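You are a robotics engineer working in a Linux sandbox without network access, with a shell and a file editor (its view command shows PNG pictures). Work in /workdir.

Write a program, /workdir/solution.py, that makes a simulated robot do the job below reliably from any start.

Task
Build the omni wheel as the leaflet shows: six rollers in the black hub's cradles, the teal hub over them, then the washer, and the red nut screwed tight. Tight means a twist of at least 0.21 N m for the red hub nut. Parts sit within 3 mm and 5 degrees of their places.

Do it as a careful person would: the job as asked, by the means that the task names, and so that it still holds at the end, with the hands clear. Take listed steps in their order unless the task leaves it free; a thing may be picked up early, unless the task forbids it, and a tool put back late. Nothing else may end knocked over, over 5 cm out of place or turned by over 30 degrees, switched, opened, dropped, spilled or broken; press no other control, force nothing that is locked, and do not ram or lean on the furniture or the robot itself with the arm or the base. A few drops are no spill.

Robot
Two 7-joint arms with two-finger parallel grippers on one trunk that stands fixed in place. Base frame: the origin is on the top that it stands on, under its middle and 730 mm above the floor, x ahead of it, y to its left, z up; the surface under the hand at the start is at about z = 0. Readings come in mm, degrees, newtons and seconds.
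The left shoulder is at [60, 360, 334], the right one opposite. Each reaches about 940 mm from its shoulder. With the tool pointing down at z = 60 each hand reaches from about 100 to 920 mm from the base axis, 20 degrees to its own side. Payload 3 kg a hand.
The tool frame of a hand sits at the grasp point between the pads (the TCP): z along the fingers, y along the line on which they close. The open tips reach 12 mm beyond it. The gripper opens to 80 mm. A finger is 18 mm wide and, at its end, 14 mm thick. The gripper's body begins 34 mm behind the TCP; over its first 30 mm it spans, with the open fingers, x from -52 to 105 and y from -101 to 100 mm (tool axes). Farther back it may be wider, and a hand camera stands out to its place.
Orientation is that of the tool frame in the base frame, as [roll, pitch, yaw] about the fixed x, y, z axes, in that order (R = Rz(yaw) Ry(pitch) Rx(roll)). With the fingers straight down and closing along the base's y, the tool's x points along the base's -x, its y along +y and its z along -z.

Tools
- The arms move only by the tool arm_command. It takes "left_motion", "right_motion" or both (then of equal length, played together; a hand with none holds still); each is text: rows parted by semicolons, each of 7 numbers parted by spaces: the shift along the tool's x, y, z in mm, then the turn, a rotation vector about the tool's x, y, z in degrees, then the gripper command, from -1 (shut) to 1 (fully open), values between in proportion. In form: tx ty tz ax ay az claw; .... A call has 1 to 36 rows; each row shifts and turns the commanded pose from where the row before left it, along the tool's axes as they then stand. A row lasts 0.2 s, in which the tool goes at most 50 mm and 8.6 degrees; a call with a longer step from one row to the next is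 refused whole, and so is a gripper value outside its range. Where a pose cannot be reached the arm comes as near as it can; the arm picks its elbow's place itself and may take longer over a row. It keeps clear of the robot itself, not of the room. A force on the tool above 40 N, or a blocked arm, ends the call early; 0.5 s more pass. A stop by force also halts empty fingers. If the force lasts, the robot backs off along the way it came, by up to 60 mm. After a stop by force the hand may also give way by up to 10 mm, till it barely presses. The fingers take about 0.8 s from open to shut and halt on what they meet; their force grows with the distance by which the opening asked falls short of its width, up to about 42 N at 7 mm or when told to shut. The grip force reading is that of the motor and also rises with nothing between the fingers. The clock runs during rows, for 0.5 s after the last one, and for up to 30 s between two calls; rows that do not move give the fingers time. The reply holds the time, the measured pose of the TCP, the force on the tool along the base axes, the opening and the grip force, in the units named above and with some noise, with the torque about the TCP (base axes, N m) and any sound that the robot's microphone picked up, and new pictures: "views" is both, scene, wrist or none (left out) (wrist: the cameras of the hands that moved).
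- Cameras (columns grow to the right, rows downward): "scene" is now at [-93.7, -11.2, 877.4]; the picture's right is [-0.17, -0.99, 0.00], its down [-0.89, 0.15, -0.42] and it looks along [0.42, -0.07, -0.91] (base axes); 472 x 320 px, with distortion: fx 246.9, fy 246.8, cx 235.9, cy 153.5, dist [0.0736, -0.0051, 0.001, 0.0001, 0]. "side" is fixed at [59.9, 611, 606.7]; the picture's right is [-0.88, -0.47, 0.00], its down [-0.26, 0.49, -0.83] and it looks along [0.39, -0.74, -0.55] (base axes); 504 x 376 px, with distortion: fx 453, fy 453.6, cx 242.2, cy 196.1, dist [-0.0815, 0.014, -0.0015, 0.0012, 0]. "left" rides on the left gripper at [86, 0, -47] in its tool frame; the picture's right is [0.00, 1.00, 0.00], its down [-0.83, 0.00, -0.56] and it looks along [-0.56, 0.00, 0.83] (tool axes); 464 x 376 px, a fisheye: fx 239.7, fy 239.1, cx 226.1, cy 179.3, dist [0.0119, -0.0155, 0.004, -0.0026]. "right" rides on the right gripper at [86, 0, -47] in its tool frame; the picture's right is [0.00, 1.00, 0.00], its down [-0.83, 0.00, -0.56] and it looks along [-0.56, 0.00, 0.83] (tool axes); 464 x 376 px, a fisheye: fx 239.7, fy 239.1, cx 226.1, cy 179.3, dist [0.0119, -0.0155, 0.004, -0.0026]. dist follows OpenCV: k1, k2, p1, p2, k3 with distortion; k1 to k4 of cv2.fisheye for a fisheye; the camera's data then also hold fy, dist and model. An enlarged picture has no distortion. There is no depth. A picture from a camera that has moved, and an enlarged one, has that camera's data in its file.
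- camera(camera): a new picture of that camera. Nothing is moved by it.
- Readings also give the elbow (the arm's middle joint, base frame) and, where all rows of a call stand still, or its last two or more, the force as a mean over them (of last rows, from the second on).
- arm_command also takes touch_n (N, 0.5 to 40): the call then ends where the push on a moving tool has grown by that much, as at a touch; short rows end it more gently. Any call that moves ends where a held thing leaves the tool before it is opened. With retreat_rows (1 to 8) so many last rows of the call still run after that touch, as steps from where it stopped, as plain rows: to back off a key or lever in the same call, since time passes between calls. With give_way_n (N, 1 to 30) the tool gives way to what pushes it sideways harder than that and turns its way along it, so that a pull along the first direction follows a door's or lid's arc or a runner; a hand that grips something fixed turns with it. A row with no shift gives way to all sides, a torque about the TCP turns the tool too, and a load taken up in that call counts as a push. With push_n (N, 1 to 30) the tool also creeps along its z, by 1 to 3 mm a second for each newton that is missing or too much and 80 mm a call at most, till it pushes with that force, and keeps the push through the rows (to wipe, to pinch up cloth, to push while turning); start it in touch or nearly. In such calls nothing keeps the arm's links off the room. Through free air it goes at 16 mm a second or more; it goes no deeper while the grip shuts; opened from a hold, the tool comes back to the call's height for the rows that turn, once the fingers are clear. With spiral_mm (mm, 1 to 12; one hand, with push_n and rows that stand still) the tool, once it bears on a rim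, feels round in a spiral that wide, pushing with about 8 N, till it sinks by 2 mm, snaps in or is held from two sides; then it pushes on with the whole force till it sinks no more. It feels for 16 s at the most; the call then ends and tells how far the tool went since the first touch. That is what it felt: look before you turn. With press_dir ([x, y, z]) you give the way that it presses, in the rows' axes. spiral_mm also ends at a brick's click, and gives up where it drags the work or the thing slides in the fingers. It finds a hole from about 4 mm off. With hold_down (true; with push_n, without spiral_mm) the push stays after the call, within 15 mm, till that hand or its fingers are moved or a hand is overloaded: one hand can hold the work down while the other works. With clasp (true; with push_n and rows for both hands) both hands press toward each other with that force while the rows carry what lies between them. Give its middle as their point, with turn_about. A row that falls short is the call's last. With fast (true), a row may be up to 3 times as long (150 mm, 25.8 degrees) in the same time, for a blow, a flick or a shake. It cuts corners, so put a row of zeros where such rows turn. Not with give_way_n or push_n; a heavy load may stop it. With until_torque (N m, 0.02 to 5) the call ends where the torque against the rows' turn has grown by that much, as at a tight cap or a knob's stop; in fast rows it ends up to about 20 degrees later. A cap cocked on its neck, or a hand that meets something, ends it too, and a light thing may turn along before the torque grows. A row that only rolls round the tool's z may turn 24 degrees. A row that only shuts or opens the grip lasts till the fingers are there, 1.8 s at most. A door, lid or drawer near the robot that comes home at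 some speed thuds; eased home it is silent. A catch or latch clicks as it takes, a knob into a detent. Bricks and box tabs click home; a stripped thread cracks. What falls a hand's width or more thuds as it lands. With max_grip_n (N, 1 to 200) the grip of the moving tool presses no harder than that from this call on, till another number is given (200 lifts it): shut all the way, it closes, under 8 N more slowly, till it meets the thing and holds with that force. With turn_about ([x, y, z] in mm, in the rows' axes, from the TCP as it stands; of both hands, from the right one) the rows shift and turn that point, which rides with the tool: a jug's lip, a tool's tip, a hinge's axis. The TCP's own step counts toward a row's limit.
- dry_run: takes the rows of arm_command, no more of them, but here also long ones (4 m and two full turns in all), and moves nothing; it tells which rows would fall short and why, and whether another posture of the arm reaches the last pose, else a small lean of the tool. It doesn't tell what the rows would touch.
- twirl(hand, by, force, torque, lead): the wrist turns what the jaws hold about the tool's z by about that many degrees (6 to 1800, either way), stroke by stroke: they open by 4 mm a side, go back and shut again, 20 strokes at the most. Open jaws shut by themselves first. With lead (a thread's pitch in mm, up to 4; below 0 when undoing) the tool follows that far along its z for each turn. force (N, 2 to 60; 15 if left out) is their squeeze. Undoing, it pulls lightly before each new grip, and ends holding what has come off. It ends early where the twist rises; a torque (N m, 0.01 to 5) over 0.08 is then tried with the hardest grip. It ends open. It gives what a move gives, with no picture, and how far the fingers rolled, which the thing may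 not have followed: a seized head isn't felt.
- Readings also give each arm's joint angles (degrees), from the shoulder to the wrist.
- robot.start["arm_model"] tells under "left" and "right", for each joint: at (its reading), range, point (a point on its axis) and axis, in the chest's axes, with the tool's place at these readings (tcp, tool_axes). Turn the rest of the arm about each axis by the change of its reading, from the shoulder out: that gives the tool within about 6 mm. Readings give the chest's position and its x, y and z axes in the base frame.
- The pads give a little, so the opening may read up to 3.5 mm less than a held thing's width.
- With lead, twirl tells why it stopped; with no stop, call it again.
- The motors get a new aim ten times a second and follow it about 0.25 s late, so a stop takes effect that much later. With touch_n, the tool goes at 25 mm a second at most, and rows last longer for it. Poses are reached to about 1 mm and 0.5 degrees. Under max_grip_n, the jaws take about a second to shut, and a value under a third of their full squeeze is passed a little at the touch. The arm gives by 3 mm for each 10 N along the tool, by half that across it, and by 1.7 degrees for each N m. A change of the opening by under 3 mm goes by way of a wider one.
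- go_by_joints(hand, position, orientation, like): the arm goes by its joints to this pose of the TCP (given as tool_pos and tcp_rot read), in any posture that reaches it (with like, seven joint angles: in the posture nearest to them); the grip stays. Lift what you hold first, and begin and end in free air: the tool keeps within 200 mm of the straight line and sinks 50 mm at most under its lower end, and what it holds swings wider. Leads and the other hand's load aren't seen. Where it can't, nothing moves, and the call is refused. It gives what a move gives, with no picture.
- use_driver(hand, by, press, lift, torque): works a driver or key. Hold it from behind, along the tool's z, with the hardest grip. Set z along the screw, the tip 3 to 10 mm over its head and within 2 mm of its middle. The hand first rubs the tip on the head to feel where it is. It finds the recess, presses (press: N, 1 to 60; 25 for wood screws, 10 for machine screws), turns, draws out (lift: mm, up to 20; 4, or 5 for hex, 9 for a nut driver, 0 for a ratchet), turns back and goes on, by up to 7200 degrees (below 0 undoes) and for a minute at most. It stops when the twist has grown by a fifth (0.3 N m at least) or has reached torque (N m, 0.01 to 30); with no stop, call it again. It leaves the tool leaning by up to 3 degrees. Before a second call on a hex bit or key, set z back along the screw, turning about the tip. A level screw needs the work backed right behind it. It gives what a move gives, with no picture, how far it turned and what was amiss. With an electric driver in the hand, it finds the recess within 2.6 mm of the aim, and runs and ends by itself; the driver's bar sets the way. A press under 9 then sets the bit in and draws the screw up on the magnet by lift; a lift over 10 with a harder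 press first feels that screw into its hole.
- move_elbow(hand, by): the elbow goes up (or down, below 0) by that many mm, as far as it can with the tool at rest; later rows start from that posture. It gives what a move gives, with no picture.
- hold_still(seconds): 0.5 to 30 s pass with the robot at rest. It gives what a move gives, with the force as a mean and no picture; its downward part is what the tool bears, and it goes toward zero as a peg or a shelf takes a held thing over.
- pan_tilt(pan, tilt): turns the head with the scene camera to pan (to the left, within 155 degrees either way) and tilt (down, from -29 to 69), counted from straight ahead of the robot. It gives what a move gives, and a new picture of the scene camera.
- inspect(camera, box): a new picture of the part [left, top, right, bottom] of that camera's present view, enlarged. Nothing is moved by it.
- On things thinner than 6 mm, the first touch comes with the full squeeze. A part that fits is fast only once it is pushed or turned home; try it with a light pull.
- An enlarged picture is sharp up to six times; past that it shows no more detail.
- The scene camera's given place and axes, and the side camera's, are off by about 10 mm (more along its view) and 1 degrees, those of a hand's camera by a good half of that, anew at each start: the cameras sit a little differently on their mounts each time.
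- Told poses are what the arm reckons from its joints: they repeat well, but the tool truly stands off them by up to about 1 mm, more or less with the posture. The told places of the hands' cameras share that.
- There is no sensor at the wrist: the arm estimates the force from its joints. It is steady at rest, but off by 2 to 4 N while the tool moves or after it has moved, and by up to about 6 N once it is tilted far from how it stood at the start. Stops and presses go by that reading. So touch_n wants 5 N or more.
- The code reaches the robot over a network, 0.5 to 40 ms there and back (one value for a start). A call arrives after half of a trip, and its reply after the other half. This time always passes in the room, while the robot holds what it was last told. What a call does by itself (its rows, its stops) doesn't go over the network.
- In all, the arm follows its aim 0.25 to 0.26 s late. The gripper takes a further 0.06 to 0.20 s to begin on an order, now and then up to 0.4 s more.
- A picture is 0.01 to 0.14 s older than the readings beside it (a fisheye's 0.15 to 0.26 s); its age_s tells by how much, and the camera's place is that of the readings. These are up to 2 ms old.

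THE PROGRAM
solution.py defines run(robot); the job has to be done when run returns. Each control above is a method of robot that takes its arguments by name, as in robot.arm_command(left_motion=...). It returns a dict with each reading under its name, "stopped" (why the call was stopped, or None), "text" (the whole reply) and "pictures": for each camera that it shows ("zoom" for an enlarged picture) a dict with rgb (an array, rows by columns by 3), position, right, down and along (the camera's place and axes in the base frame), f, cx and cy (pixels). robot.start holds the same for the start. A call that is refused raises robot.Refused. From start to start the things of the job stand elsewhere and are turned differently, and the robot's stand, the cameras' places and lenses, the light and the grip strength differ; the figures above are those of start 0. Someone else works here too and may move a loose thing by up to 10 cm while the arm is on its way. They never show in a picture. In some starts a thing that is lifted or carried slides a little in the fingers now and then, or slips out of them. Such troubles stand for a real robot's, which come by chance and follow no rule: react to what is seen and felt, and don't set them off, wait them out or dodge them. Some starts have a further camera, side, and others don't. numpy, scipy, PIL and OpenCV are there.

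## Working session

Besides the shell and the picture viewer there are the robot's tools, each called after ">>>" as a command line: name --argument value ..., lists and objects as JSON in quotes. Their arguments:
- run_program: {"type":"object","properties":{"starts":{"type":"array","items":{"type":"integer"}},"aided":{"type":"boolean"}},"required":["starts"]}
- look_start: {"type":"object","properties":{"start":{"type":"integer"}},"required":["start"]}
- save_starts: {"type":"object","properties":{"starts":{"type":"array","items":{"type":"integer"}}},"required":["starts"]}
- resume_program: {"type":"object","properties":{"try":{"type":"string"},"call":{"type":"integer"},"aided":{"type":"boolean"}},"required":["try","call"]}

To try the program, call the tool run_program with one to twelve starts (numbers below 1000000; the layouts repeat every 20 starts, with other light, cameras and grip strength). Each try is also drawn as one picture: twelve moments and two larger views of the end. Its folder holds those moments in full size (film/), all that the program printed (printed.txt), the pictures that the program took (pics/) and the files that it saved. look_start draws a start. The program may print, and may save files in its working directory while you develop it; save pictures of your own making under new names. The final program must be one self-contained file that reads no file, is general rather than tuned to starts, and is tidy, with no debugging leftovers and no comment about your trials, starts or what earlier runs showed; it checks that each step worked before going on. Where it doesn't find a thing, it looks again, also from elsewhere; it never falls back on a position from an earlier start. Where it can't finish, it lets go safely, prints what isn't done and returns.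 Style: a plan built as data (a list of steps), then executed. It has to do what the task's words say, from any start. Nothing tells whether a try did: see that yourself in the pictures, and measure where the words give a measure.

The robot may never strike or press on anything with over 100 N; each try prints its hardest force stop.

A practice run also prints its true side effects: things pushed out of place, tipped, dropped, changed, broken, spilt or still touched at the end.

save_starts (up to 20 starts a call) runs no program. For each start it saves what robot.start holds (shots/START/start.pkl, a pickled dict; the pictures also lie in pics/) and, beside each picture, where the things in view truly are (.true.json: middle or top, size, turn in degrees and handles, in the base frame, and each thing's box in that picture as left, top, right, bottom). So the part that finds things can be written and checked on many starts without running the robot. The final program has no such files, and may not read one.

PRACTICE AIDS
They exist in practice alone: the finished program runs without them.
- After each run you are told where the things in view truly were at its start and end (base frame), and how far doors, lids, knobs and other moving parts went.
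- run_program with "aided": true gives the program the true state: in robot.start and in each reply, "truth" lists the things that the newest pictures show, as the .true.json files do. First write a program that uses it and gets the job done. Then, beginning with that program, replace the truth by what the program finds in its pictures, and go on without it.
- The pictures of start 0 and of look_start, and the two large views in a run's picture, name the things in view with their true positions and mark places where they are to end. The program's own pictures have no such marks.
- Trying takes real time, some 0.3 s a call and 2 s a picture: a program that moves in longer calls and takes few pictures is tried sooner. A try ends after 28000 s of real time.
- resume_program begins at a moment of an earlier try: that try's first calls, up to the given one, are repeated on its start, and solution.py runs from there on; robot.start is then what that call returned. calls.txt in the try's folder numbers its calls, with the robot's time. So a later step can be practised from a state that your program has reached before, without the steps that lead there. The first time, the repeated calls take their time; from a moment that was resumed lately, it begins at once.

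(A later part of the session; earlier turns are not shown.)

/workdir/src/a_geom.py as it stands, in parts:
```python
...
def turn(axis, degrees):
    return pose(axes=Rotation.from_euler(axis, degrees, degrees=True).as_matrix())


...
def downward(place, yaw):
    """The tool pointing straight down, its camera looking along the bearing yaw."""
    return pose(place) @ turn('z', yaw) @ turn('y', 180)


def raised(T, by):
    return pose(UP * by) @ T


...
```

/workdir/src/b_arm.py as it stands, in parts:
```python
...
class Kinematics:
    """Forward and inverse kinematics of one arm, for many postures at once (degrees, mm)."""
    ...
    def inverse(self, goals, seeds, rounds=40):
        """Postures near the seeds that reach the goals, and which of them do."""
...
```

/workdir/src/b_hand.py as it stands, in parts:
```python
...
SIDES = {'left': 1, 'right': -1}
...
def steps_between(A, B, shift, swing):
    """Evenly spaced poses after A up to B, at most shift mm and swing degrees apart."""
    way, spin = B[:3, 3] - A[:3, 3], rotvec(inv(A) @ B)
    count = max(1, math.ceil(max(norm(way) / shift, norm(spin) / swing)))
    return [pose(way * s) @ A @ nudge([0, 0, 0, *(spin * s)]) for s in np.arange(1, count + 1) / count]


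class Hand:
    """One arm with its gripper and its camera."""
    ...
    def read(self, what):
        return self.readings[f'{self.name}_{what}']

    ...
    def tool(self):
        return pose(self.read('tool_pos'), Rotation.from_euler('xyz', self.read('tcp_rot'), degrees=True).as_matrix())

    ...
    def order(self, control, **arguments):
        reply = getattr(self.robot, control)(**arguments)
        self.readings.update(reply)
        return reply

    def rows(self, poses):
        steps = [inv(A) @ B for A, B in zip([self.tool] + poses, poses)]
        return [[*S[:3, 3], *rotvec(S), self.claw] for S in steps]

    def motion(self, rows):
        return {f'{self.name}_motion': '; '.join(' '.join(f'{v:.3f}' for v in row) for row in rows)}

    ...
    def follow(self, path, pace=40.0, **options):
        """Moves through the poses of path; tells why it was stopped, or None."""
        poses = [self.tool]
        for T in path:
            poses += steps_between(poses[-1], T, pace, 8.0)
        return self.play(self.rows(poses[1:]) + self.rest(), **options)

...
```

```bash
cd /workdir; cat $(ls -d runs/* | tail -1)/printed.txt | cut -c1-420
```

```text
  like [  0.  -39.4   0.  133.3   0.   86.1   0. ] [ True]
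gbj left 4.5 [399.6, 359.6, 480.5] [179.9, 0.1, -179.9] [0.0, -39.5, 0.1, 133.3, -0.1, 86.1, 0.2] [-77.8, 359.9, 630.1] fk err [-0.1  0.3 -0. ]
  like [ 45.4 -13.6   1.3 134.1   0.4  59.5   6.5] [ True]
gbj right 6.7 [380.1, -20.1, 330.3] [-179.8, 0.1, -139.9] [42.7, -13.7, 3.9, 134.1, 0.8, 59.5, 6.0] [60.1, -351.9, 661.1] fk err [-0.1 -0.1  0.2]
roll right 8.8 [380.2, -20.1, 329.9] [-179.9, 0.0, -19.8] [53.2, -13.7, -6.2, 134.1, -1.6, 59.4, -112.2] [70.3, -362.1, 660.0] fk err [-0.1  0.4  0.3]
roll8 right 12.8 [380.3, -20.3, 329.4] [-179.8, 0.1, -139.9] [42.3, -13.6, 4.3, 134.2, 1.0, 59.3, 5.9] [60.2, -352.2, 661.1] fk err [-0.4  0.5 -0.3]
elbow-60 right 15.0 [380.2, -20.1, 329.8] [-179.9, 0.1, -139.9] [-27.2, -37.1, 65.4, 131.9, 35.7, 69.6, -21.2] [-51.0, -219.0, 607.0] fk err [-0.1  0.5  0.4]
elbow+200 right 17.1 [379.6, -19.8, 330.1] [-179.8, 0.1, -139.9] [35.6, -13.9, 10.7, 134.1, 2.7, 59.5, 4.5] [53.3, -346.2, 659.9] fk err [ 0.3 -0.1  0.2]
  like [ 19.1   8.7  26.5 143.9  -8.1  28.5  12.6] [ True]
gbj right 18.6 [380.6, -20.2, 129.8] [-179.9, -0.1, -140.2] [19.9, 8.7, 25.8, 143.7, -8.0, 28.8, 12.6] [162.0, -285.0, 635.1] fk err [0.  0.6 0.7]
  like [ 4.67e+01  7.70e+00  1.00e-01  1.44e+02 -0.00e+00  2.83e+01  6.80e+00] [ True]
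gbj right 20.0 [380.4, -19.8, 129.8] [180.0, -0.1, -140.1] [45.4, 7.8, 1.3, 143.8, -0.3, 28.5, 7.0] [146.0, -270.0, 636.0] fk err [-0.   0.5  0.6]
  like [ 74.5   8.7 -26.7 143.9   8.2  28.5   0.9] [ True]
gbj right 21.6 [379.9, -20.1, 129.7] [180.0, -0.1, -140.1] [73.8, 8.7, -26.1, 143.8, 8.0, 28.7, 1.2] [129.0, -254.0, 635.1] fk err [ 0.6 -0.   0.5]
  like [ 65.6  22.6  -0.8 124.5   0.5  33.  -55.6] [ True]
gbj right 23.6 [299.9, 150.1, 109.8] [179.8, -0.1, -59.8] [64.4, 22.7, 0.4, 124.2, -0.3, 33.3, -55.2] [144.9, -180.9, 594.1] fk err [0.2 0.6 0.1]
120 -60
   dry: right hand would fall short: row 22, 23, 24, 25, 26, 27, 28, 29, 30, 31, 32 (row 22: the arm would meet the robot's body; short by 8.0 mm and 0.0 degrees; no clear posture reaches the last pose from here) | first short pose [135. 230.  22.]
30 -60
   dry: right hand would fall short: row 14, 15, 16, 17, 18, 19, 20, 21, 22, 23, 24, 25, 26, 27, 28, 29, 30, 31, 32, 33, 34, 35 (row 14: the arm would meet the robot's body; short by 4.0 mm and 0.0 degrees; no clear posture reaches the last pose from here) | first short pose [163. 182.  22.]
120 -30
   dry: right hand would fall short: row 22, 23, 24, 25, 26, 27, 28, 29, 30, 31, 32, 33 (row 22: the arm would meet the robot's body; short by 3.0 mm and 0.0 degrees; no clear posture reaches the last pose from here) | first short pose [193. 283.  22.]
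150 -20
   dry: right hand would fall short: row 22, 23, 24, 25, 26, 27, 28, 29, 30, 31, 32 (row 22: the arm would meet the robot's body; short by 7.0 mm and 0.0 degrees; no clear posture reaches the last pose from here) | first short pose [201. 309.  22.]
pole 180 0
   dry: right hand would fall short: row 33 (row 33: the arm would meet the robot's body; short by 6.0 mm and 0.0 degrees; no clear posture reaches the last pose from here; it does with the tool turned by [-11.0, 11.0, 0.0] degrees about the base axes) | first short pose [80.  0. 22.]
pole 90 0
   dry: right hand would fall short: row 22, 23, 24, 25, 26, 27, 28, 29, 30, 31, 32 (row 22: the arm would meet the robot's body; short by 6.0 mm and 0.0 degrees; no clear posture reaches the last pose from here) | first short pose [130.   0.  22.]
pole 150 -30
   dry: right hand would fall short: row 33 (row 33: the arm would meet the robot's body; short by 7.0 mm and 0.0 degrees; no clear posture reaches the last pose from here; it does with the tool turned by [-4.0, 15.0, 0.0] degrees about the base axes) | first short pose [ 69. -40.  22.]
pole 200 30
   dry: right hand would fall short: row 34 (row 34: the arm would meet the robot's body; short by 6.0 mm and 0.0 degrees; no clear posture reaches the last pose from here; it does with the tool turned by [-14.0, 6.0, 0.0] degrees about the base axes) | first short pose [69. 40. 22.]
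  like [ -0.  -39.4  -0.  133.3   0.   86.1   0. ] [ True]
gbj right 26.1 [400.0, -360.7, 480.7] [179.7, 0.3, 179.9] [0.1, -39.5, -0.2, 133.3, 0.2, 85.9, -0.1] [-78.3, -359.8, 630.0] fk err [0.5 0.9 0.1]
  like [ 10.  -13.2   0.  166.    0.   27.2  10. ] [ True]
gbj left 28.2 [399.7, 300.0, 150.0] [-180.0, 0.1, -179.9] [9.1, -13.3, 1.1, 166.1, 0.5, 27.2, 9.8] [67.1, 357.1, 660.9] fk err [-0.6  0.  -0.1]
  like [ 89.6  -7.1 -77.6 159.6 162.  -23.   28.7] [ True]
gbj left 32.6 [270.0, 340.0, 119.6] [179.9, 0.0, -0.1] [92.0, -9.9, -77.8, 160.4, 155.4, -23.6, 37.0] [141.8, 394.0, 648.0] fk err [-0.2 -0.2  0.2]
   dry: left hand would fall short: row 1, 2, 3, 4, 5, 6, 7, 8, 9, 10, 11, 12, 13, 14, 15, 16, 17, 18, 19, 20, 21, 22, 23 (row 1: joint 1 at its end (1 is at the shoulder); short by 25.0 mm and 0.0 degrees; no clear posture reaches the last pose from here) | first short pose [270. 340.  22.]
  like [ 10.  -13.2   0.  166.    0.   27.2  10. ] [ True]
gbj left 37.0 [400.1, 300.2, 149.8] [-179.9, -0.1, 180.0] [11.1, -13.2, -1.3, 165.9, -0.4, 27.3, 10.2] [67.9, 360.0, 661.1] fk err [0.2 0.2 0.5]
  like [ -78.7   -7.1   77.6  159.6 -162.   -23.   -17.8] [ True]
gbj left 41.5 [269.9, 339.5, 119.8] [-179.9, 0.0, -0.1] [-79.6, -8.8, 77.5, 160.1, -158.3, -23.3, -22.5] [133.8, 316.1, 648.9] fk err [-0.6  0.3  0.1]
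   dry: left hand would fall short: row 1, 2, 3, 4, 5, 6, 7, 8, 9, 10, 11, 12, 13, 14, 15, 16, 17, 18, 19, 20, 21, 22, 23 (row 1: joint 1 at its end (1 is at the shoulder); short by 21.0 mm and 0.0 degrees; no clear posture reaches the last pose from here) | first short pose [270. 340.  22.]
  like [ 10.  -13.2   0.  166.    0.   27.2  10. ] [ True]
gbj left 46.0 [399.6, 299.9, 150.1] [-180.0, 0.1, 179.7] [7.4, -13.3, 3.0, 166.1, 1.6, 27.1, 8.7] [66.9, 355.1, 660.9] fk err [-0.1  0.3 -0.2]
```

```bash
cd /workdir; cat > dev/exp3.py <<'E'

def run(robot):
    import re
    rd = dict(robot.start)
    L, R = hands = [Hand(robot, n, rd) for n in SIDES]
    for h in hands: h.claw = 1; h.k = Kinematics(robot.start, h.name)
    def gbj(h, T, seed):
        q, ok = h.k.inverse(T[None], [seed], 80)
        try:
            h.order('go_by_joints', hand=h.name, position=T[:3,3].tolist(), orientation=Rotation.from_matrix(T[:3,:3]).as_euler('xyz', degrees=True).tolist(), like=q[0].tolist())
        except robot.Refused as e: pass
    res=[]
    def probe(h,c,b,z,yaw,lean,r0,r1,roll=0):
        u=np.array([math.cos(math.radians(b)),math.sin(math.radians(b)),0]); c=np.array([*c,z])
        mk=lambda r: downward(c+u*r,b+180+yaw)@turn('y',lean)@turn('x',roll)
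        rs=np.linspace(r0,r1,33)
        poses=steps_between(h.tool,mk(r0+40),1000,100)+[mk(r) for r in rs]
        k=len(poses)-33
        t=robot.dry_run(**h.motion(h.rows(poses)))['text']
        m=re.search(r'row (\d+): ([^;]*); short by ([\d.]+) mm and ([\d.]+)',t)
        if m and int(m.group(1))>k+1:
            r=rs[int(m.group(1))-k-1]+float(m.group(3)); print(h.name,c[:2],'b',b,'z',z,'yaw',yaw,'lean',lean,'roll',roll,'-> r %.0f'%r,m.group(2),m.group(4)); res.append((h.name,mk(r),m.group(2),h.read('joint angles')))
        else: print(h.name,c[:2],'b',b,'z',z,'yaw',yaw,'lean',lean,t[:200])
    for h in hands: h.follow([raised(h.tool, 400-h.tool[2,3])])
    gbj(L, downward([400,360,480],0), [0,-35,0,130,0,85,0])
    gbj(R, downward([330,100,130],90), [60,20,0,130,0,40,-30])
    h=R
    for b in (-85,-60,-30,0,15):
        probe(h,(60,360),b,22,0,0,200,72)
        probe(h,(60,360),b,22,0,-25,200,72)
        probe(h,(60,360),b,22,-90,0,270,142)
    for z in (60,100,150,200,250,300):
        probe(h,(60,360),-45,z,0,-25,220,60)
    for z in (60,100,150,200):
        probe(h,(60,360),-45,z,-90,0,290,142)
    for lean in (-10,-40,-55): probe(h,(60,360),-45,22,0,lean,200,60)
    for b in (-60,-30,0,30):
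        probe(h,(0,0),b,22,0,0,170,42)
        probe(h,(0,0),b,22,-90,0,220,92)
    for z in (60,100,150,200,300,400):
        probe(h,(0,0),0,z,0,-25,170,10)
        probe(h,(0,0),0,z,-90,0,240,92)
    pickle.dump(res,open('res.pkl','wb'))
E
cat src/a_geom.py src/b_arm.py src/b_hand.py dev/exp3.py dev/harness.py > solution.py
```

```text
(no output)
```

>>> run_program --starts '[17]' --aided true

```text
start 17: the program ran to its end; ended at 7 s after 52 calls; force stops 0; side effects: none; picture: runs/009_start17/film.png
truly, at the start (base frame, mm): orange roller middle [288.0, 173.0, 18.0], turned 103.0 degrees; orange roller middle [229.0, 228.0, 18.0], turned -5.0 degrees; orange roller middle [241.0, 122.0, 18.0], turned 86.0 degrees; orange roller middle [455.0, 259.0, 10.0], turned 17.0 degrees; orange roller middle [260.0, 389.0, 10.0], turned -4.0 degrees; orange roller middle [429.0, 384.0, 10.0], turned 19.0 degrees; teal upper hub middle [269.0, -76.0, 16.0], turned -175.0 degrees; steel hub washer middle [368.0, -165.0, 19.0], turned -90.0 degrees; red hub nut middle [446.0, 80.0, 7.0], turned 143.0 degrees; leaflet middle [601.0, 61.0, 133.0], turned -88.0 degrees; black lower hub middle [328.0, 80.0, 31.0], turned -90.0 degrees; omni wheel kit board middle [320.0, 80.0, 12.0], turned -90.0 degrees; orange club t-shirt middle [586.0, -350.0, 39.0], its own corners (two of the hem, then the upper outer ends) [[667.0, -354.0, 6.0], [591.0, -372.0, 5.0], [570.0, -251.0, 5.0], [647.0, -423.0, 7.0]], the middle of its top edge [494.0, -297.0, 6.0], 17% lying open; gray shirt tote middle [595.0, -340.0, 43.0], turned 90.0 degrees
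truly, at the end (base frame, mm): orange roller middle [288.0, 173.0, 18.0], turned 103.0 degrees; orange roller middle [229.0, 228.0, 18.0], turned -5.0 degrees; orange roller middle [241.0, 122.0, 18.0], turned 86.0 degrees; orange roller middle [455.0, 259.0, 10.0], turned 17.0 degrees; orange roller middle [260.0, 389.0, 10.0], turned -4.0 degrees; orange roller middle [429.0, 384.0, 10.0], turned 19.0 degrees; teal upper hub middle [269.0, -76.0, 16.0], turned -175.0 degrees; steel hub washer middle [368.0, -165.0, 19.0], turned -90.0 degrees; red hub nut middle [446.0, 80.0, 7.0], turned 143.0 degrees; black lower hub middle [328.0, 80.0, 31.0], turned -90.0 degrees; omni wheel kit board middle [320.0, 80.0, 12.0], turned -90.0 degrees; leaflet middle [601.0, 61.0, 133.0], turned -88.0 degrees
arm would meet the other arm 0.0
right [ 60 360] b -45 z 60 yaw -90 lean 0 roll 0 -> r 208 the arm would meet the robot's body 0.0
right [ 60 360] b -45 z 100 yaw -90 lean 0 roll 0 -> r 204 the arm would meet the robot's body 0.0
right [ 60 360] b -45 z 150 yaw -90 lean 0 roll 0 -> r 170 the arm would meet the other arm 0.0
right [ 60 360] b -45 z 200 yaw -90 lean 0 roll 0 -> r 185 the arm would meet the other arm 0.0
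right [ 60 360] b -45 z 22 yaw 0 lean -10 roll 0 -> r 148 the arm would meet the robot's body 0.0
right [ 60 360] b -45 z 22 yaw 0 lean -40 roll 0 -> r 116 the arm would meet the robot's body 0.0
right [ 60 360] b -45 z 22 yaw 0 lean -55 roll 0 -> r 98 the arm would meet the robot's body 0.0
right [0 0] b -60 z 22 yaw 0 lean 0 roll 0 -> r 86 the arm would meet the robot's body 0.0
right [0 0] b -60 z 22 yaw -90 lean 0 right hand would fall short: row 1, 2, 14, 21, 22, 23, 24, 25, 26, 27, 28, 29, 30, 31, 32, 33, 34 (row 1: the arm would meet the robot's body; short by 54.0 mm and 9.0 degrees; no clear posture reache
right [0 0] b -30 z 22 yaw 0 lean 0 roll 0 -> r 86 the arm would meet the robot's body 0.0
right [0 0] b -30 z 22 yaw -90 lean 0 roll 0 -> r 136 the arm would meet the robot's body 0.0
right [0 0] b 0 z 22 yaw 0 lean 0 roll 0 -> r 86 the arm would meet the robot's body 0.0
right [0 0] b 0 z 22 yaw -90 lean 0 roll 0 -> r 136 the arm would meet the robot's body 0.0
right [0 0] b 30 z 22 yaw 0 lean 0 roll 0 -> r 86 the arm would meet the robot's body 0.0
right [0 0] b 30 z 22 yaw -90 lean 0 roll 0 -> r 136 the arm would meet the robot's body 0.0
right [0 0] b 0 z 60 yaw 0 lean -25 roll 0 -> r 50 the arm would meet the robot's body 0.0
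right [0 0] b 0 z 60 yaw -90 lean 0 roll 0 -> r 122 the arm would meet the robot's body 0.0
right [0 0] b 0 z 100 yaw 0 lean -25 roll 0 -> r 33 the arm would meet the robot's body 0.0
right [0 0] b 0 z 100 yaw -90 lean 0 roll 0 -> r 110 the arm would meet the robot's body 0.0
right [0 0] b 0 z 150 yaw 0 lean -25 roll 0 -> r 28 the arm would meet the robot's body 0.0
right [0 0] b 0 z 150 yaw -90 lean 0 roll 0 -> r 99 the arm would meet the robot's body 0.0
right [0 0] b 0 z 200 yaw 0 lean -25 every row is in reach
right [0 0] b 0 z 200 yaw -90 lean 0 every row is in reach
right [0 0] b 0 z 300 yaw 0 lean -25 every row is in reach
right [0 0] b 0 z 300 yaw -90 lean 0 every row is in reach
right [0 0] b 0 z 400 yaw 0 lean -25 every row is in reach
right [0 0] b 0 z 400 yaw -90 lean 0 every row is in reach
```

```bash
cd /workdir; cat $(ls -d runs/* | tail -1)/printed.txt | cut -c1-220
```

```text
right [ 60 360] b -85 z 22 yaw 0 lean 0 roll 0 -> r 156 the arm would meet the other arm 0.0
right [ 60 360] b -85 z 22 yaw 0 lean -25 roll 0 -> r 131 the arm would meet the robot's body 0.0
right [ 60 360] b -85 z 22 yaw -90 lean 0 right hand would fall short: row 1, 2, 3, 4, 5, 6, 7, 8, 9, 10, 11, 12, 13, 14, 15, 16, 17, 18, 19, 20, 21, 22, 23, 24, 25, 26, 27, 28, 29, 30, 31, 32, 33, 34 (row 1: the arm wou
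right [ 60 360] b -60 z 22 yaw 0 lean 0 roll 0 -> r 157 the arm would meet the robot's body 0.0
right [ 60 360] b -60 z 22 yaw 0 lean -25 roll 0 -> r 132 the arm would meet the robot's body 0.0
right [ 60 360] b -60 z 22 yaw -90 lean 0 roll 0 -> r 209 the arm would meet the robot's body 0.0
right [ 60 360] b -30 z 22 yaw 0 lean 0 roll 0 -> r 156 the arm would meet the robot's body 0.0
right [ 60 360] b -30 z 22 yaw 0 lean -25 roll 0 -> r 132 the arm would meet the robot's body 0.0
right [ 60 360] b -30 z 22 yaw -90 lean 0 roll 0 -> r 208 the arm would meet the robot's body 0.0
right [ 60 360] b 0 z 22 yaw 0 lean 0 roll 0 -> r 154 the arm would meet the other arm 0.0
right [ 60 360] b 0 z 22 yaw 0 lean -25 roll 0 -> r 129 the arm would meet the robot's body 0.0
right [ 60 360] b 0 z 22 yaw -90 lean 0 roll 0 -> r 206 the arm would meet the robot's body 0.0
right [ 60 360] b 15 z 22 yaw 0 lean 0 right hand would fall short: row 2, 3, 11, 12, 13, 14, 15, 16, 17, 18, 19, 20, 21, 22, 23, 24, 25, 26, 27, 28, 29, 30, 31, 32, 33, 34, 35 (row 2: the arm is stretched; short by 18.0
right [ 60 360] b 15 z 22 yaw 0 lean -25 right hand would fall short: row 2, 3, 4, 5, 6, 7, 8, 9, 10, 11, 12, 13, 14, 15, 16, 17, 18, 19, 20, 21, 22, 23, 24, 25, 26, 27, 28, 29, 30, 31, 32, 33, 34, 35 (row 2: the arm is 
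right [ 60 360] b 15 z 22 yaw -90 lean 0 right hand would fall short: row 1, 2, 3, 4, 5, 6, 7, 8, 9, 10, 11, 12, 13, 14, 15, 16, 17, 18, 19, 20, 21, 22, 23, 24, 25, 26, 27, 28, 29, 30, 31, 32, 33, 34 (row 1: the arm is s
right [ 60 360] b -45 z 60 yaw 0 lean -25 roll 0 -> r 132 the arm would meet the robot's body 0.0
right [ 60 360] b -45 z 100 yaw 0 lean -25 roll 0 -> r 110 the arm would meet the robot's body 0.0
right [ 60 360] b -45 z 150 yaw 0 lean -25 roll 0 -> r 109 the arm would meet the robot's body 0.0
right [ 60 360] b -45 z 200 yaw 0 lean -25 roll 0 -> r 93 the arm would meet the other arm 0.0
right [ 60 360] b -45 z 250 yaw 0 lean -25 roll 0 -> r 121 the arm would meet the other arm 0.0
right [ 60 360] b -45 z 300 yaw 0 lean -25 roll 0 -> r 131 the arm would meet the other arm 0.0
right [ 60 360] b -45 z 60 yaw -90 lean 0 roll 0 -> r 208 the arm would meet the robot's body 0.0
right [ 60 360] b -45 z 100 yaw -90 lean 0 roll 0 -> r 204 the arm would meet the robot's body 0.0
right [ 60 360] b -45 z 150 yaw -90 lean 0 roll 0 -> r 170 the arm would meet the other arm 0.0
right [ 60 360] b -45 z 200 yaw -90 lean 0 roll 0 -> r 185 the arm would meet the other arm 0.0
right [ 60 360] b -45 z 22 yaw 0 lean -10 roll 0 -> r 148 the arm would meet the robot's body 0.0
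right [ 60 360] b -45 z 22 yaw 0 lean -40 roll 0 -> r 116 the arm would meet the robot's body 0.0
right [ 60 360] b -45 z 22 yaw 0 lean -55 roll 0 -> r 98 the arm would meet the robot's body 0.0
right [0 0] b -60 z 22 yaw 0 lean 0 roll 0 -> r 86 the arm would meet the robot's body 0.0
right [0 0] b -60 z 22 yaw -90 lean 0 right hand would fall short: row 1, 2, 14, 21, 22, 23, 24, 25, 26, 27, 28, 29, 30, 31, 32, 33, 34 (row 1: the arm would meet the robot's body; short by 54.0 mm and 9.0 degrees; no cl
right [0 0] b -30 z 22 yaw 0 lean 0 roll 0 -> r 86 the arm would meet the robot's body 0.0
right [0 0] b -30 z 22 yaw -90 lean 0 roll 0 -> r 136 the arm would meet the robot's body 0.0
right [0 0] b 0 z 22 yaw 0 lean 0 roll 0 -> r 86 the arm would meet the robot's body 0.0
right [0 0] b 0 z 22 yaw -90 lean 0 roll 0 -> r 136 the arm would meet the robot's body 0.0
right [0 0] b 30 z 22 yaw 0 lean 0 roll 0 -> r 86 the arm would meet the robot's body 0.0
right [0 0] b 30 z 22 yaw -90 lean 0 roll 0 -> r 136 the arm would meet the robot's body 0.0
right [0 0] b 0 z 60 yaw 0 lean -25 roll 0 -> r 50 the arm would meet the robot's body 0.0
right [0 0] b 0 z 60 yaw -90 lean 0 roll 0 -> r 122 the arm would meet the robot's body 0.0
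right [0 0] b 0 z 100 yaw 0 lean -25 roll 0 -> r 33 the arm would meet the robot's body 0.0
right [0 0] b 0 z 100 yaw -90 lean 0 roll 0 -> r 110 the arm would meet the robot's body 0.0
right [0 0] b 0 z 150 yaw 0 lean -25 roll 0 -> r 28 the arm would meet the robot's body 0.0
right [0 0] b 0 z 150 yaw -90 lean 0 roll 0 -> r 99 the arm would meet the robot's body 0.0
right [0 0] b 0 z 200 yaw 0 lean -25 every row is in reach
right [0 0] b 0 z 200 yaw -90 lean 0 every row is in reach
right [0 0] b 0 z 300 yaw 0 lean -25 every row is in reach
right [0 0] b 0 z 300 yaw -90 lean 0 every row is in reach
right [0 0] b 0 z 400 yaw 0 lean -25 every row is in reach
right [0 0] b 0 z 400 yaw -90 lean 0 every row is in reach
```

```bash
cd /workdir; ls; ls src dev runs; wc -l src/* dev/*; cat src/a_geom.py
```

```text
dev
pics
runs
shots
solution.py
src
start0
tab.py
dev:
base.py
collect1.py
exp2.py
exp3.py
grid.py
harness.py
lg.py
meas.py
mont.py

runs:
002_start1
003_start0
004_start0
005_start0
006_start0
007_start13
007_start17
007_start2
007_start7
008_start17
009_start17

src:
a_geom.py
b_arm.py
b_hand.py
  224 src/a_geom.py
   50 src/b_arm.py
   85 src/b_hand.py
   67 dev/base.py
   40 dev/collect1.py
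   47 dev/exp2.py
   43 dev/exp3.py
   26 dev/grid.py
   34 dev/harness.py
   17 dev/lg.py
   67 dev/meas.py
   10 dev/mont.py
  710 total
import itertools
import math

import cv2
import numpy as np
from scipy.ndimage import map_coordinates
from scipy.optimize import least_squares
from scipy.spatial.transform import Rotation

UP = np.array([0.0, 0.0, 1.0])
BOARD_TOP = 8.0
RING_RADIUS = 60.0


# ---------------------------------------------------------------- poses

def pose(place=(0, 0, 0), axes=None):
    T = np.eye(4)
    T[:3, 3] = place
    if axes is not None:
        T[:3, :3] = axes
    return T


def turn(axis, degrees):
    return pose(axes=Rotation.from_euler(axis, degrees, degrees=True).as_matrix())


def nudge(v):
    """The pose made of a shift (mm) and a rotation vector (degrees)."""
    return pose(v[:3], Rotation.from_rotvec(np.radians(v[3:6])).as_matrix())


def rotvec(T):
    return np.degrees(Rotation.from_matrix(T[:3, :3]).as_rotvec())


def inv(T):
    return pose(-T[:3, :3].T @ T[:3, 3], T[:3, :3].T)


def apply(T, points):
    return np.asarray(points, float) @ T[:3, :3].T + T[:3, 3]


def norm(v):
    return np.linalg.norm(v, axis=-1)


def unit(v):
    return v / (norm(v)[..., None] + 1e-12)


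def wrap(degrees, period=360.0):
    return (degrees + period / 2) % period - period / 2


def angle(u, v):
    return math.degrees(math.acos(np.clip(unit(u) @ unit(v), -1, 1)))


def bearing(v):
    return math.degrees(math.atan2(v[1], v[0]))


def downward(place, yaw):
    """The tool pointing straight down, its camera looking along the bearing yaw."""
    return pose(place) @ turn('z', yaw) @ turn('y', 180)


def raised(T, by):
    return pose(UP * by) @ T


def circle(radius, z=0.0, count=36):
    a = np.arange(count) * 2 * np.pi / count
    return np.c_[radius * np.cos(a), radius * np.sin(a), np.full(count, z)]


class Setback(Exception):
    """A step did not work; looking again and retrying may cure it."""


# ---------------------------------------------------------------- pictures

class View:
    """A picture with its camera. mount corrects the camera's told pose."""

    def __init__(self, picture, mount=np.eye(4)):
        self.rgb = picture['rgb']
        axes = np.column_stack([picture[k] for k in ('right', 'down', 'along')])
        self.told = pose(picture['position'], Rotation.from_matrix(axes).as_matrix())
        self.pose = self.told @ mount
        self.focal = np.array([picture['f'], picture.get('fy', picture['f'])])
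        self.middle = np.array([picture['cx'], picture['cy']])
        self.fisheye = picture.get('model') == 'fisheye'
        self.dist = np.array(picture.get('dist', np.zeros(5)), float)

    @property
    def eye(self):
        return self.pose[:3, 3]

    def _bend(self, t):
        terms = self.dist[:4] if self.fisheye else self.dist[:2]
        return 1 + sum(k * t ** (2 * i + 2) for i, k in enumerate(terms))

    def project(self, points):
        q = apply(inv(self.pose), points)
        side = np.hypot(q[..., 0], q[..., 1]) + 1e-9
        off = np.minimum(np.arctan2(side, q[..., 2]), 1.3)
        t = off if self.fisheye else np.tan(off)
        return q[..., :2] * (t * self._bend(t) / side)[..., None] * self.focal + self.middle

    def rays(self, pixels):
        a = (np.asarray(pixels, float) - self.middle) / self.focal
        r = norm(a) + 1e-9
        t = r
        for _ in range(6):
            t = r / self._bend(t)
        off = t if self.fisheye else np.arctan(t)
        local = np.concatenate([a * (np.sin(off) / r)[..., None], np.cos(off)[..., None]], -1)
        return local @ self.pose[:3, :3].T

    def at_height(self, pixels, z):
        d = self.rays(pixels)
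        return self.eye + d * ((z - self.eye[2]) / np.minimum(d[..., 2:], -0.05))

    def shows(self, pixels, border=2):
        h, w = self.rgb.shape[:2]
        return np.all((pixels >= border) & (pixels <= np.array([w, h]) - 1 - border), axis=-1)

    def sample(self, image, pixels):
        """Values of an image of this view at fractional pixels; 0 outside it."""
        if image.ndim == 3:
            return np.stack([self.sample(image[..., c], pixels) for c in range(image.shape[2])], -1)
        return map_coordinates(image.astype(np.float32), [pixels[..., 1], pixels[..., 0]], order=1)

    def from_above(self, image, middle, half, cell):
        """The image laid on the level plane through middle, and each cell's place."""
        steps = np.arange(-half, half + cell / 2, cell)
        y, x = np.meshgrid(steps, steps)
        places = np.stack([x, y, 0 * x], -1) + middle
        return self.sample(image, self.project(places)), places


def blueness(rgb):
    c = cv2.GaussianBlur(rgb.astype(np.float32), (0, 0), 1.0) + 4
    return np.log(c[..., 2] / c[..., 0])


def find_board(view):
    """Rough middle and yaw of the blue kit board, or None."""
    blue, places = view.from_above(blueness(view.rgb) + 10, np.array([350, 0, BOARD_TOP]), 650, 4.0)
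    seen = blue > 5
    if not seen.any():
        return None
    mask = (blue > np.median(blue[seen]) + 0.33).astype(np.uint8)
    mask = cv2.morphologyEx(mask, cv2.MORPH_OPEN, np.ones((5, 5), np.uint8))
    count, labels, stats, _ = cv2.connectedComponentsWithStats(mask)
    if count < 2 or stats[1:, 4].max() * 16 < 50000:
        return None
    points = places[labels == 1 + stats[1:, 4].argmax()][:, :2]
    middle, size, yaw = cv2.minAreaRect(points.astype(np.float32))
    yaw = wrap(yaw + (90 if size[0] > size[1] else 0), 180)
    return pose([*middle, 0]) @ turn('z', yaw)


def thin_lines(view, width):
    """How much brighter each pixel is than its surround, for lines under width pixels."""
    red = cv2.GaussianBlur(view.rgb[..., 0].astype(np.float32), (0, 0), 0.6)
    size = 2 * int(width) + 3
    floor = cv2.morphologyEx(red, cv2.MORPH_OPEN, np.ones((size, size), np.uint8))
    return (red - floor) / (floor + 20)


def search_ring(view, guess, reach):
    """Rough middle of the white ring within reach of guess."""
    scale = view.focal[0] / norm(guess - view.eye)
    lines = np.clip(thin_lines(view, 1.5 * scale), 0, 0.3)
    flat, places = view.from_above(lines, guess, reach + 70, 1.0)
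    steps = np.arange(-70, 71.0)
    distance = np.hypot(*np.meshgrid(steps, steps))
    best = (-1.0, guess)
    for radius in RING_RADIUS * np.arange(0.9, 1.11, 0.02):
        off = distance - radius
        stencil = np.exp(-off ** 2 / 3) - 0.5 * np.exp(-off ** 2 / 12)
        score = cv2.matchTemplate(flat, stencil.astype(np.float32), cv2.TM_CCORR)
        i, j = np.unravel_index(score.argmax(), score.shape)
        if score[i, j] > best[0]:
            ahead = places[i + 70, j + 70] - view.eye
            best = (score[i, j], view.eye + ahead * RING_RADIUS / radius)
    return best[1]


def fit_ring(view, guess, tilt=2.0, widths=(5.0, 2.5, 1.5)):
    """Pose of the white ring near the point guess, or None. tilt: doubt about its level (degrees)."""
    scale = view.focal[0] / norm(guess - view.eye)
    lines = thin_lines(view, 1.5 * scale)
    x = np.zeros(5)

    def ring(v):
        return pose(guess) @ nudge([*v, 0])

    def misses(v):
        T = inv(ring(v))
        eye, d = apply(T, view.eye), rays @ T[:3, :3].T
        return np.r_[(norm((eye - d * eye[2] / d[:, 2:])[:, :2]) - RING_RADIUS) / 0.15, v[3:] / tilt]

    for width in widths:
        radii = RING_RADIUS + np.arange(-width, width + 0.01, 0.1)
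        pixels = view.project(apply(ring(x), circle(1, count=180)[:, None] * radii[:, None]))
        profile = view.sample(lines, pixels)
        peak, where = profile.max(1), profile.argmax(1)
        weight = np.clip(profile - peak[:, None] / 2, 0, None)
        weight *= np.abs(np.arange(len(radii)) - where[:, None]) < 12
        good = ((peak > 0.12) & view.shows(pixels).all(1)
                & (weight[:, 0] == 0) & (weight[:, -1] == 0))
        if good.sum() < 40:
            return None
        weight, pixels = weight[good], pixels[good]
        rays = view.rays((pixels * weight[..., None]).sum(1) / weight.sum(1)[:, None])
        x = least_squares(misses, x, loss='cauchy', f_scale=width).x
    close = np.abs(misses(x)[:-2]) < 2.5
    return ring(x) if close.sum() >= 45 else None
```

```bash
cd /workdir; cat src/b_arm.py src/b_hand.py dev/harness.py dev/lg.py; cat tab.py
```

```text
# ---------------------------------------------------------------- arm kinematics

class Kinematics:
    """Forward and inverse kinematics of one arm, for many postures at once (degrees, mm)."""

    def __init__(self, start, name):
        model = start['arm_model'][name]
        chest = pose(start['chest position'], np.transpose(start['chest axes']))
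        self.at = np.array(model['at'])
        self.low, self.high = np.transpose(model['range'])
        self.points = apply(chest, model['point'])
        self.axes = unit(np.array(model['axis']) @ chest[:3, :3].T)
        self.tool = chest @ pose(model['tcp'], Rotation.from_matrix(np.transpose(model['tool_axes'])).as_matrix())

    def links(self, q):
        """For each posture, how each of the seven links has moved from its place at the start."""
        spins = np.radians(q - self.at)[..., None] * self.axes
        R = Rotation.from_rotvec(spins.reshape(-1, 3)).as_matrix().reshape(-1, 7, 3, 3)
        T = np.tile(np.eye(4), (len(R), 7, 1, 1))
        T[..., :3, :3] = R
        T[..., :3, 3] = self.points - np.einsum('njab,jb->nja', R, self.points)
        for j in range(1, 7):
            T[:, j] = T[:, j - 1] @ T[:, j]
        return T

    def forward(self, q):
        return self.links(q)[:, 6] @ self.tool

    def inverse(self, goals, seeds, rounds=40):
        """Postures near the seeds that reach the goals, and which of them do."""
        q = np.array(seeds, float)
        for _ in range(rounds):
            T = self.links(q)
            tool = T[:, 6] @ self.tool
            axes = np.einsum('njab,jb->nja', T[..., :3, :3], self.axes)
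            points = np.einsum('njab,jb->nja', T[..., :3, :3], self.points) + T[..., :3, 3]
            spin = Rotation.from_matrix(goals[:, :3, :3] @ tool[:, :3, :3].transpose(0, 2, 1)).as_rotvec()
            miss = np.c_[(goals[:, :3, 3] - tool[:, :3, 3]) / 300, spin]
            if norm(miss).max() < 5e-4:
                break
            J = np.concatenate([np.cross(axes, tool[:, None, :3, 3] - points) / 300, axes], -1)
            ease = np.clip(np.minimum(q - self.low, self.high - q) / 15, 0.02, 1)
            Jw = J * ease[..., None]
            step = np.einsum('nja,na->nj', Jw, np.linalg.solve(
                J.transpose(0, 2, 1) @ Jw + 1e-4 * np.eye(6), miss[..., None])[..., 0])
            step *= np.minimum(1, 0.35 / (np.abs(step).max(1, keepdims=True) + 1e-9))
            q = np.clip(q + np.degrees(step), self.low + 2, self.high - 2)
        return q, norm(miss) < 3e-3


# ---------------------------------------------------------------- the hands

SIDES = {'left': 1, 'right': -1}
CAMERA_ON_TOOL = pose([86, 0, -47]) @ turn('y', -34.21) @ turn('z', 90)


def heading(T):
    """Bearing along which the hand's camera looks."""
    return bearing(-T[:3, 0])


def steps_between(A, B, shift, swing):
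    """Evenly spaced poses after A up to B, at most shift mm and swing degrees apart."""
    way, spin = B[:3, 3] - A[:3, 3], rotvec(inv(A) @ B)
    count = max(1, math.ceil(max(norm(way) / shift, norm(spin) / swing)))
    return [pose(way * s) @ A @ nudge([0, 0, 0, *(spin * s)]) for s in np.arange(1, count + 1) / count]


class Hand:
    """One arm with its gripper and its camera."""

    def __init__(self, robot, name, readings):
        self.robot, self.name, self.readings = robot, name, readings
        self.side = SIDES[name]
        self.shoulder = np.array([60.0, 360.0 * self.side, 334.0])
        self.claw = self.opening / 40 - 1
        self.mount = np.eye(4)
        self.lens = robot.start['pictures'][name]

    def read(self, what):
        return self.readings[f'{self.name}_{what}']

    @property
    def tool(self):
        return pose(self.read('tool_pos'), Rotation.from_euler('xyz', self.read('tcp_rot'), degrees=True).as_matrix())

    @property
    def opening(self):
        return self.read('opening')

    def order(self, control, **arguments):
        reply = getattr(self.robot, control)(**arguments)
        self.readings.update(reply)
        return reply

    def rows(self, poses):
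        steps = [inv(A) @ B for A, B in zip([self.tool] + poses, poses)]
        return [[*S[:3, 3], *rotvec(S), self.claw] for S in steps]

    def motion(self, rows):
        return {f'{self.name}_motion': '; '.join(' '.join(f'{v:.3f}' for v in row) for row in rows)}

    def play(self, rows, **options):
        """Runs the rows; tells why they were stopped, or None."""
        for i in range(0, len(rows), 36):
            stopped = self.order('arm_command', **self.motion(rows[i:i + 36]), **options)['stopped']
            if stopped:
                return stopped
        return None

    def rest(self, count=2):
        return [[0] * 6 + [self.claw]] * count

    def follow(self, path, pace=40.0, **options):
        """Moves through the poses of path; tells why it was stopped, or None."""
        poses = [self.tool]
        for T in path:
            poses += steps_between(poses[-1], T, pace, 8.0)
        return self.play(self.rows(poses[1:]) + self.rest(), **options)

    def view(self):
        return View(self.robot.camera(camera=self.name)['pictures'][self.name], self.mount)

    def zoom(self, points):
        """An enlarged picture that takes in the given points."""
        camera = View(self.lens)
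        camera.pose = self.tool @ CAMERA_ON_TOOL @ self.mount
        pixels = camera.project(points)
        size = np.array(camera.rgb.shape[1::-1])
        middle, half = (pixels.max(0) + pixels.min(0)) / 2, max(np.ptp(pixels, axis=0).max() / 2, 38)
        low, high = np.clip(middle - half, 0, size - 40), np.clip(middle + half, 40, size)
        reply = self.robot.inspect(camera=self.name, box=[int(v) for v in (*low, *high)])
        return View(reply['pictures']['zoom'], self.mount)


# ---- practice harness
import pickle, time as _time, traceback
class _Tap:
    def __init__(s, robot):
        s._r = robot; s.start = robot.start; s.Refused = robot.Refused; s.log = [('start', {}, robot.start)]; s.truth = robot.start.get('truth'); s.note = ''
    def __getattr__(s, name):
        f = getattr(s._r, name)
        def call(**kw):
            try:
                o = f(**kw)
            except s.Refused as e:
                s.log.append((name, kw, {'refused': str(e)})); print('   REFUSED', name, e); raise
            s.log.append((name, dict(kw, note=s.note), o))
            if 'truth' in o: s.truth = o['truth']
            if o.get('stopped'): print('   [%d] %s stopped: %s' % (len(s.log) - 1, name, o['stopped']))
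            if name in ('twirl',) or any('sound' in k or 'hear' in k for k in o):
                print('   [%d] %s:' % (len(s.log) - 1, name), ' | '.join(l for l in o['text'].split('\n') if not l.startswith(('left_', 'right_', 'chest', 'head', 'left j', 'right j'))))
            return o
        return call
_run = run
def run(robot):
    t = _Tap(robot); globals()['TAP'] = t
    try:
        _run(t)
    except Exception:
        traceback.print_exc(file=__import__('sys').stdout)
    finally:
        for n, kw, o in t.log:
            for p in o.get('pictures', {}).values():
                if 'rgb' in p and not isinstance(p['rgb'], bytes):
                    p['rgb'] = cv2.imencode('.png', p['rgb'])[1].tobytes()
        pickle.dump(t.log, open('log.pkl', 'wb'))
import pickle,cv2,numpy as np
def load(run):
    log=pickle.load(open(f'/workdir/runs/{run}/log.pkl','rb'))
    for n,kw,o in log:
        for p in o.get('pictures',{}).values():
            if isinstance(p.get('rgb'),bytes): p['rgb']=cv2.imdecode(np.frombuffer(p['rgb'],np.uint8),1)
    return log
def pics(log,note=''):
    return [(i,kw.get('note',''),list(o['pictures'].values())[0]) for i,(n,kw,o) in enumerate(log) if i and o.get('pictures') and kw.get('note','').startswith(note)]
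def sheet(ims,cols,out,scale=1.0,labels=None):
    ims=[cv2.resize(np.ascontiguousarray(i[:,:,::-1]) if i.ndim==3 else cv2.cvtColor(i,cv2.COLOR_GRAY2BGR),None,fx=scale,fy=scale,interpolation=cv2.INTER_CUBIC) for i in ims]
    H=max(i.shape[0] for i in ims);W=max(i.shape[1] for i in ims)
    c=np.zeros((H*((len(ims)+cols-1)//cols),W*cols,3),np.uint8)
    for k,i in enumerate(ims):
        if labels: cv2.putText(i,str(labels[k]),(3,14),0,0.5,(0,255,255),1)
        c[k//cols*H:k//cols*H+i.shape[0],k%cols*W:k%cols*W+i.shape[1]]=i
    cv2.imwrite(out,c)
import json,pickle,glob
for s in range(20):
    th={}
    seen=set()
    d=pickle.load(open(f'shots/{s}/start.pkl','rb'))
    print('== start',s,list(d['pictures']),'L',d['left_tool_pos'],'R',d['right_tool_pos'],d['head pan, tilt'],d['chest position'])
    for f in sorted(glob.glob(f'shots/{s}/pics/*.true.json')):
        for t in json.load(open(f))['things']:
            k=(t['name'],tuple(t['centre']))
            if k in seen: continue
            seen.add(k); th[k]=t
    for k in sorted(th):
        t=th[k]
        print('   ',t['name'][:16].ljust(16),t['centre'],t.get('yaw'),t.get('tilt'),t.get('foot_top_z'), t.get('size') if 'roller' not in t['name'] else '')
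```

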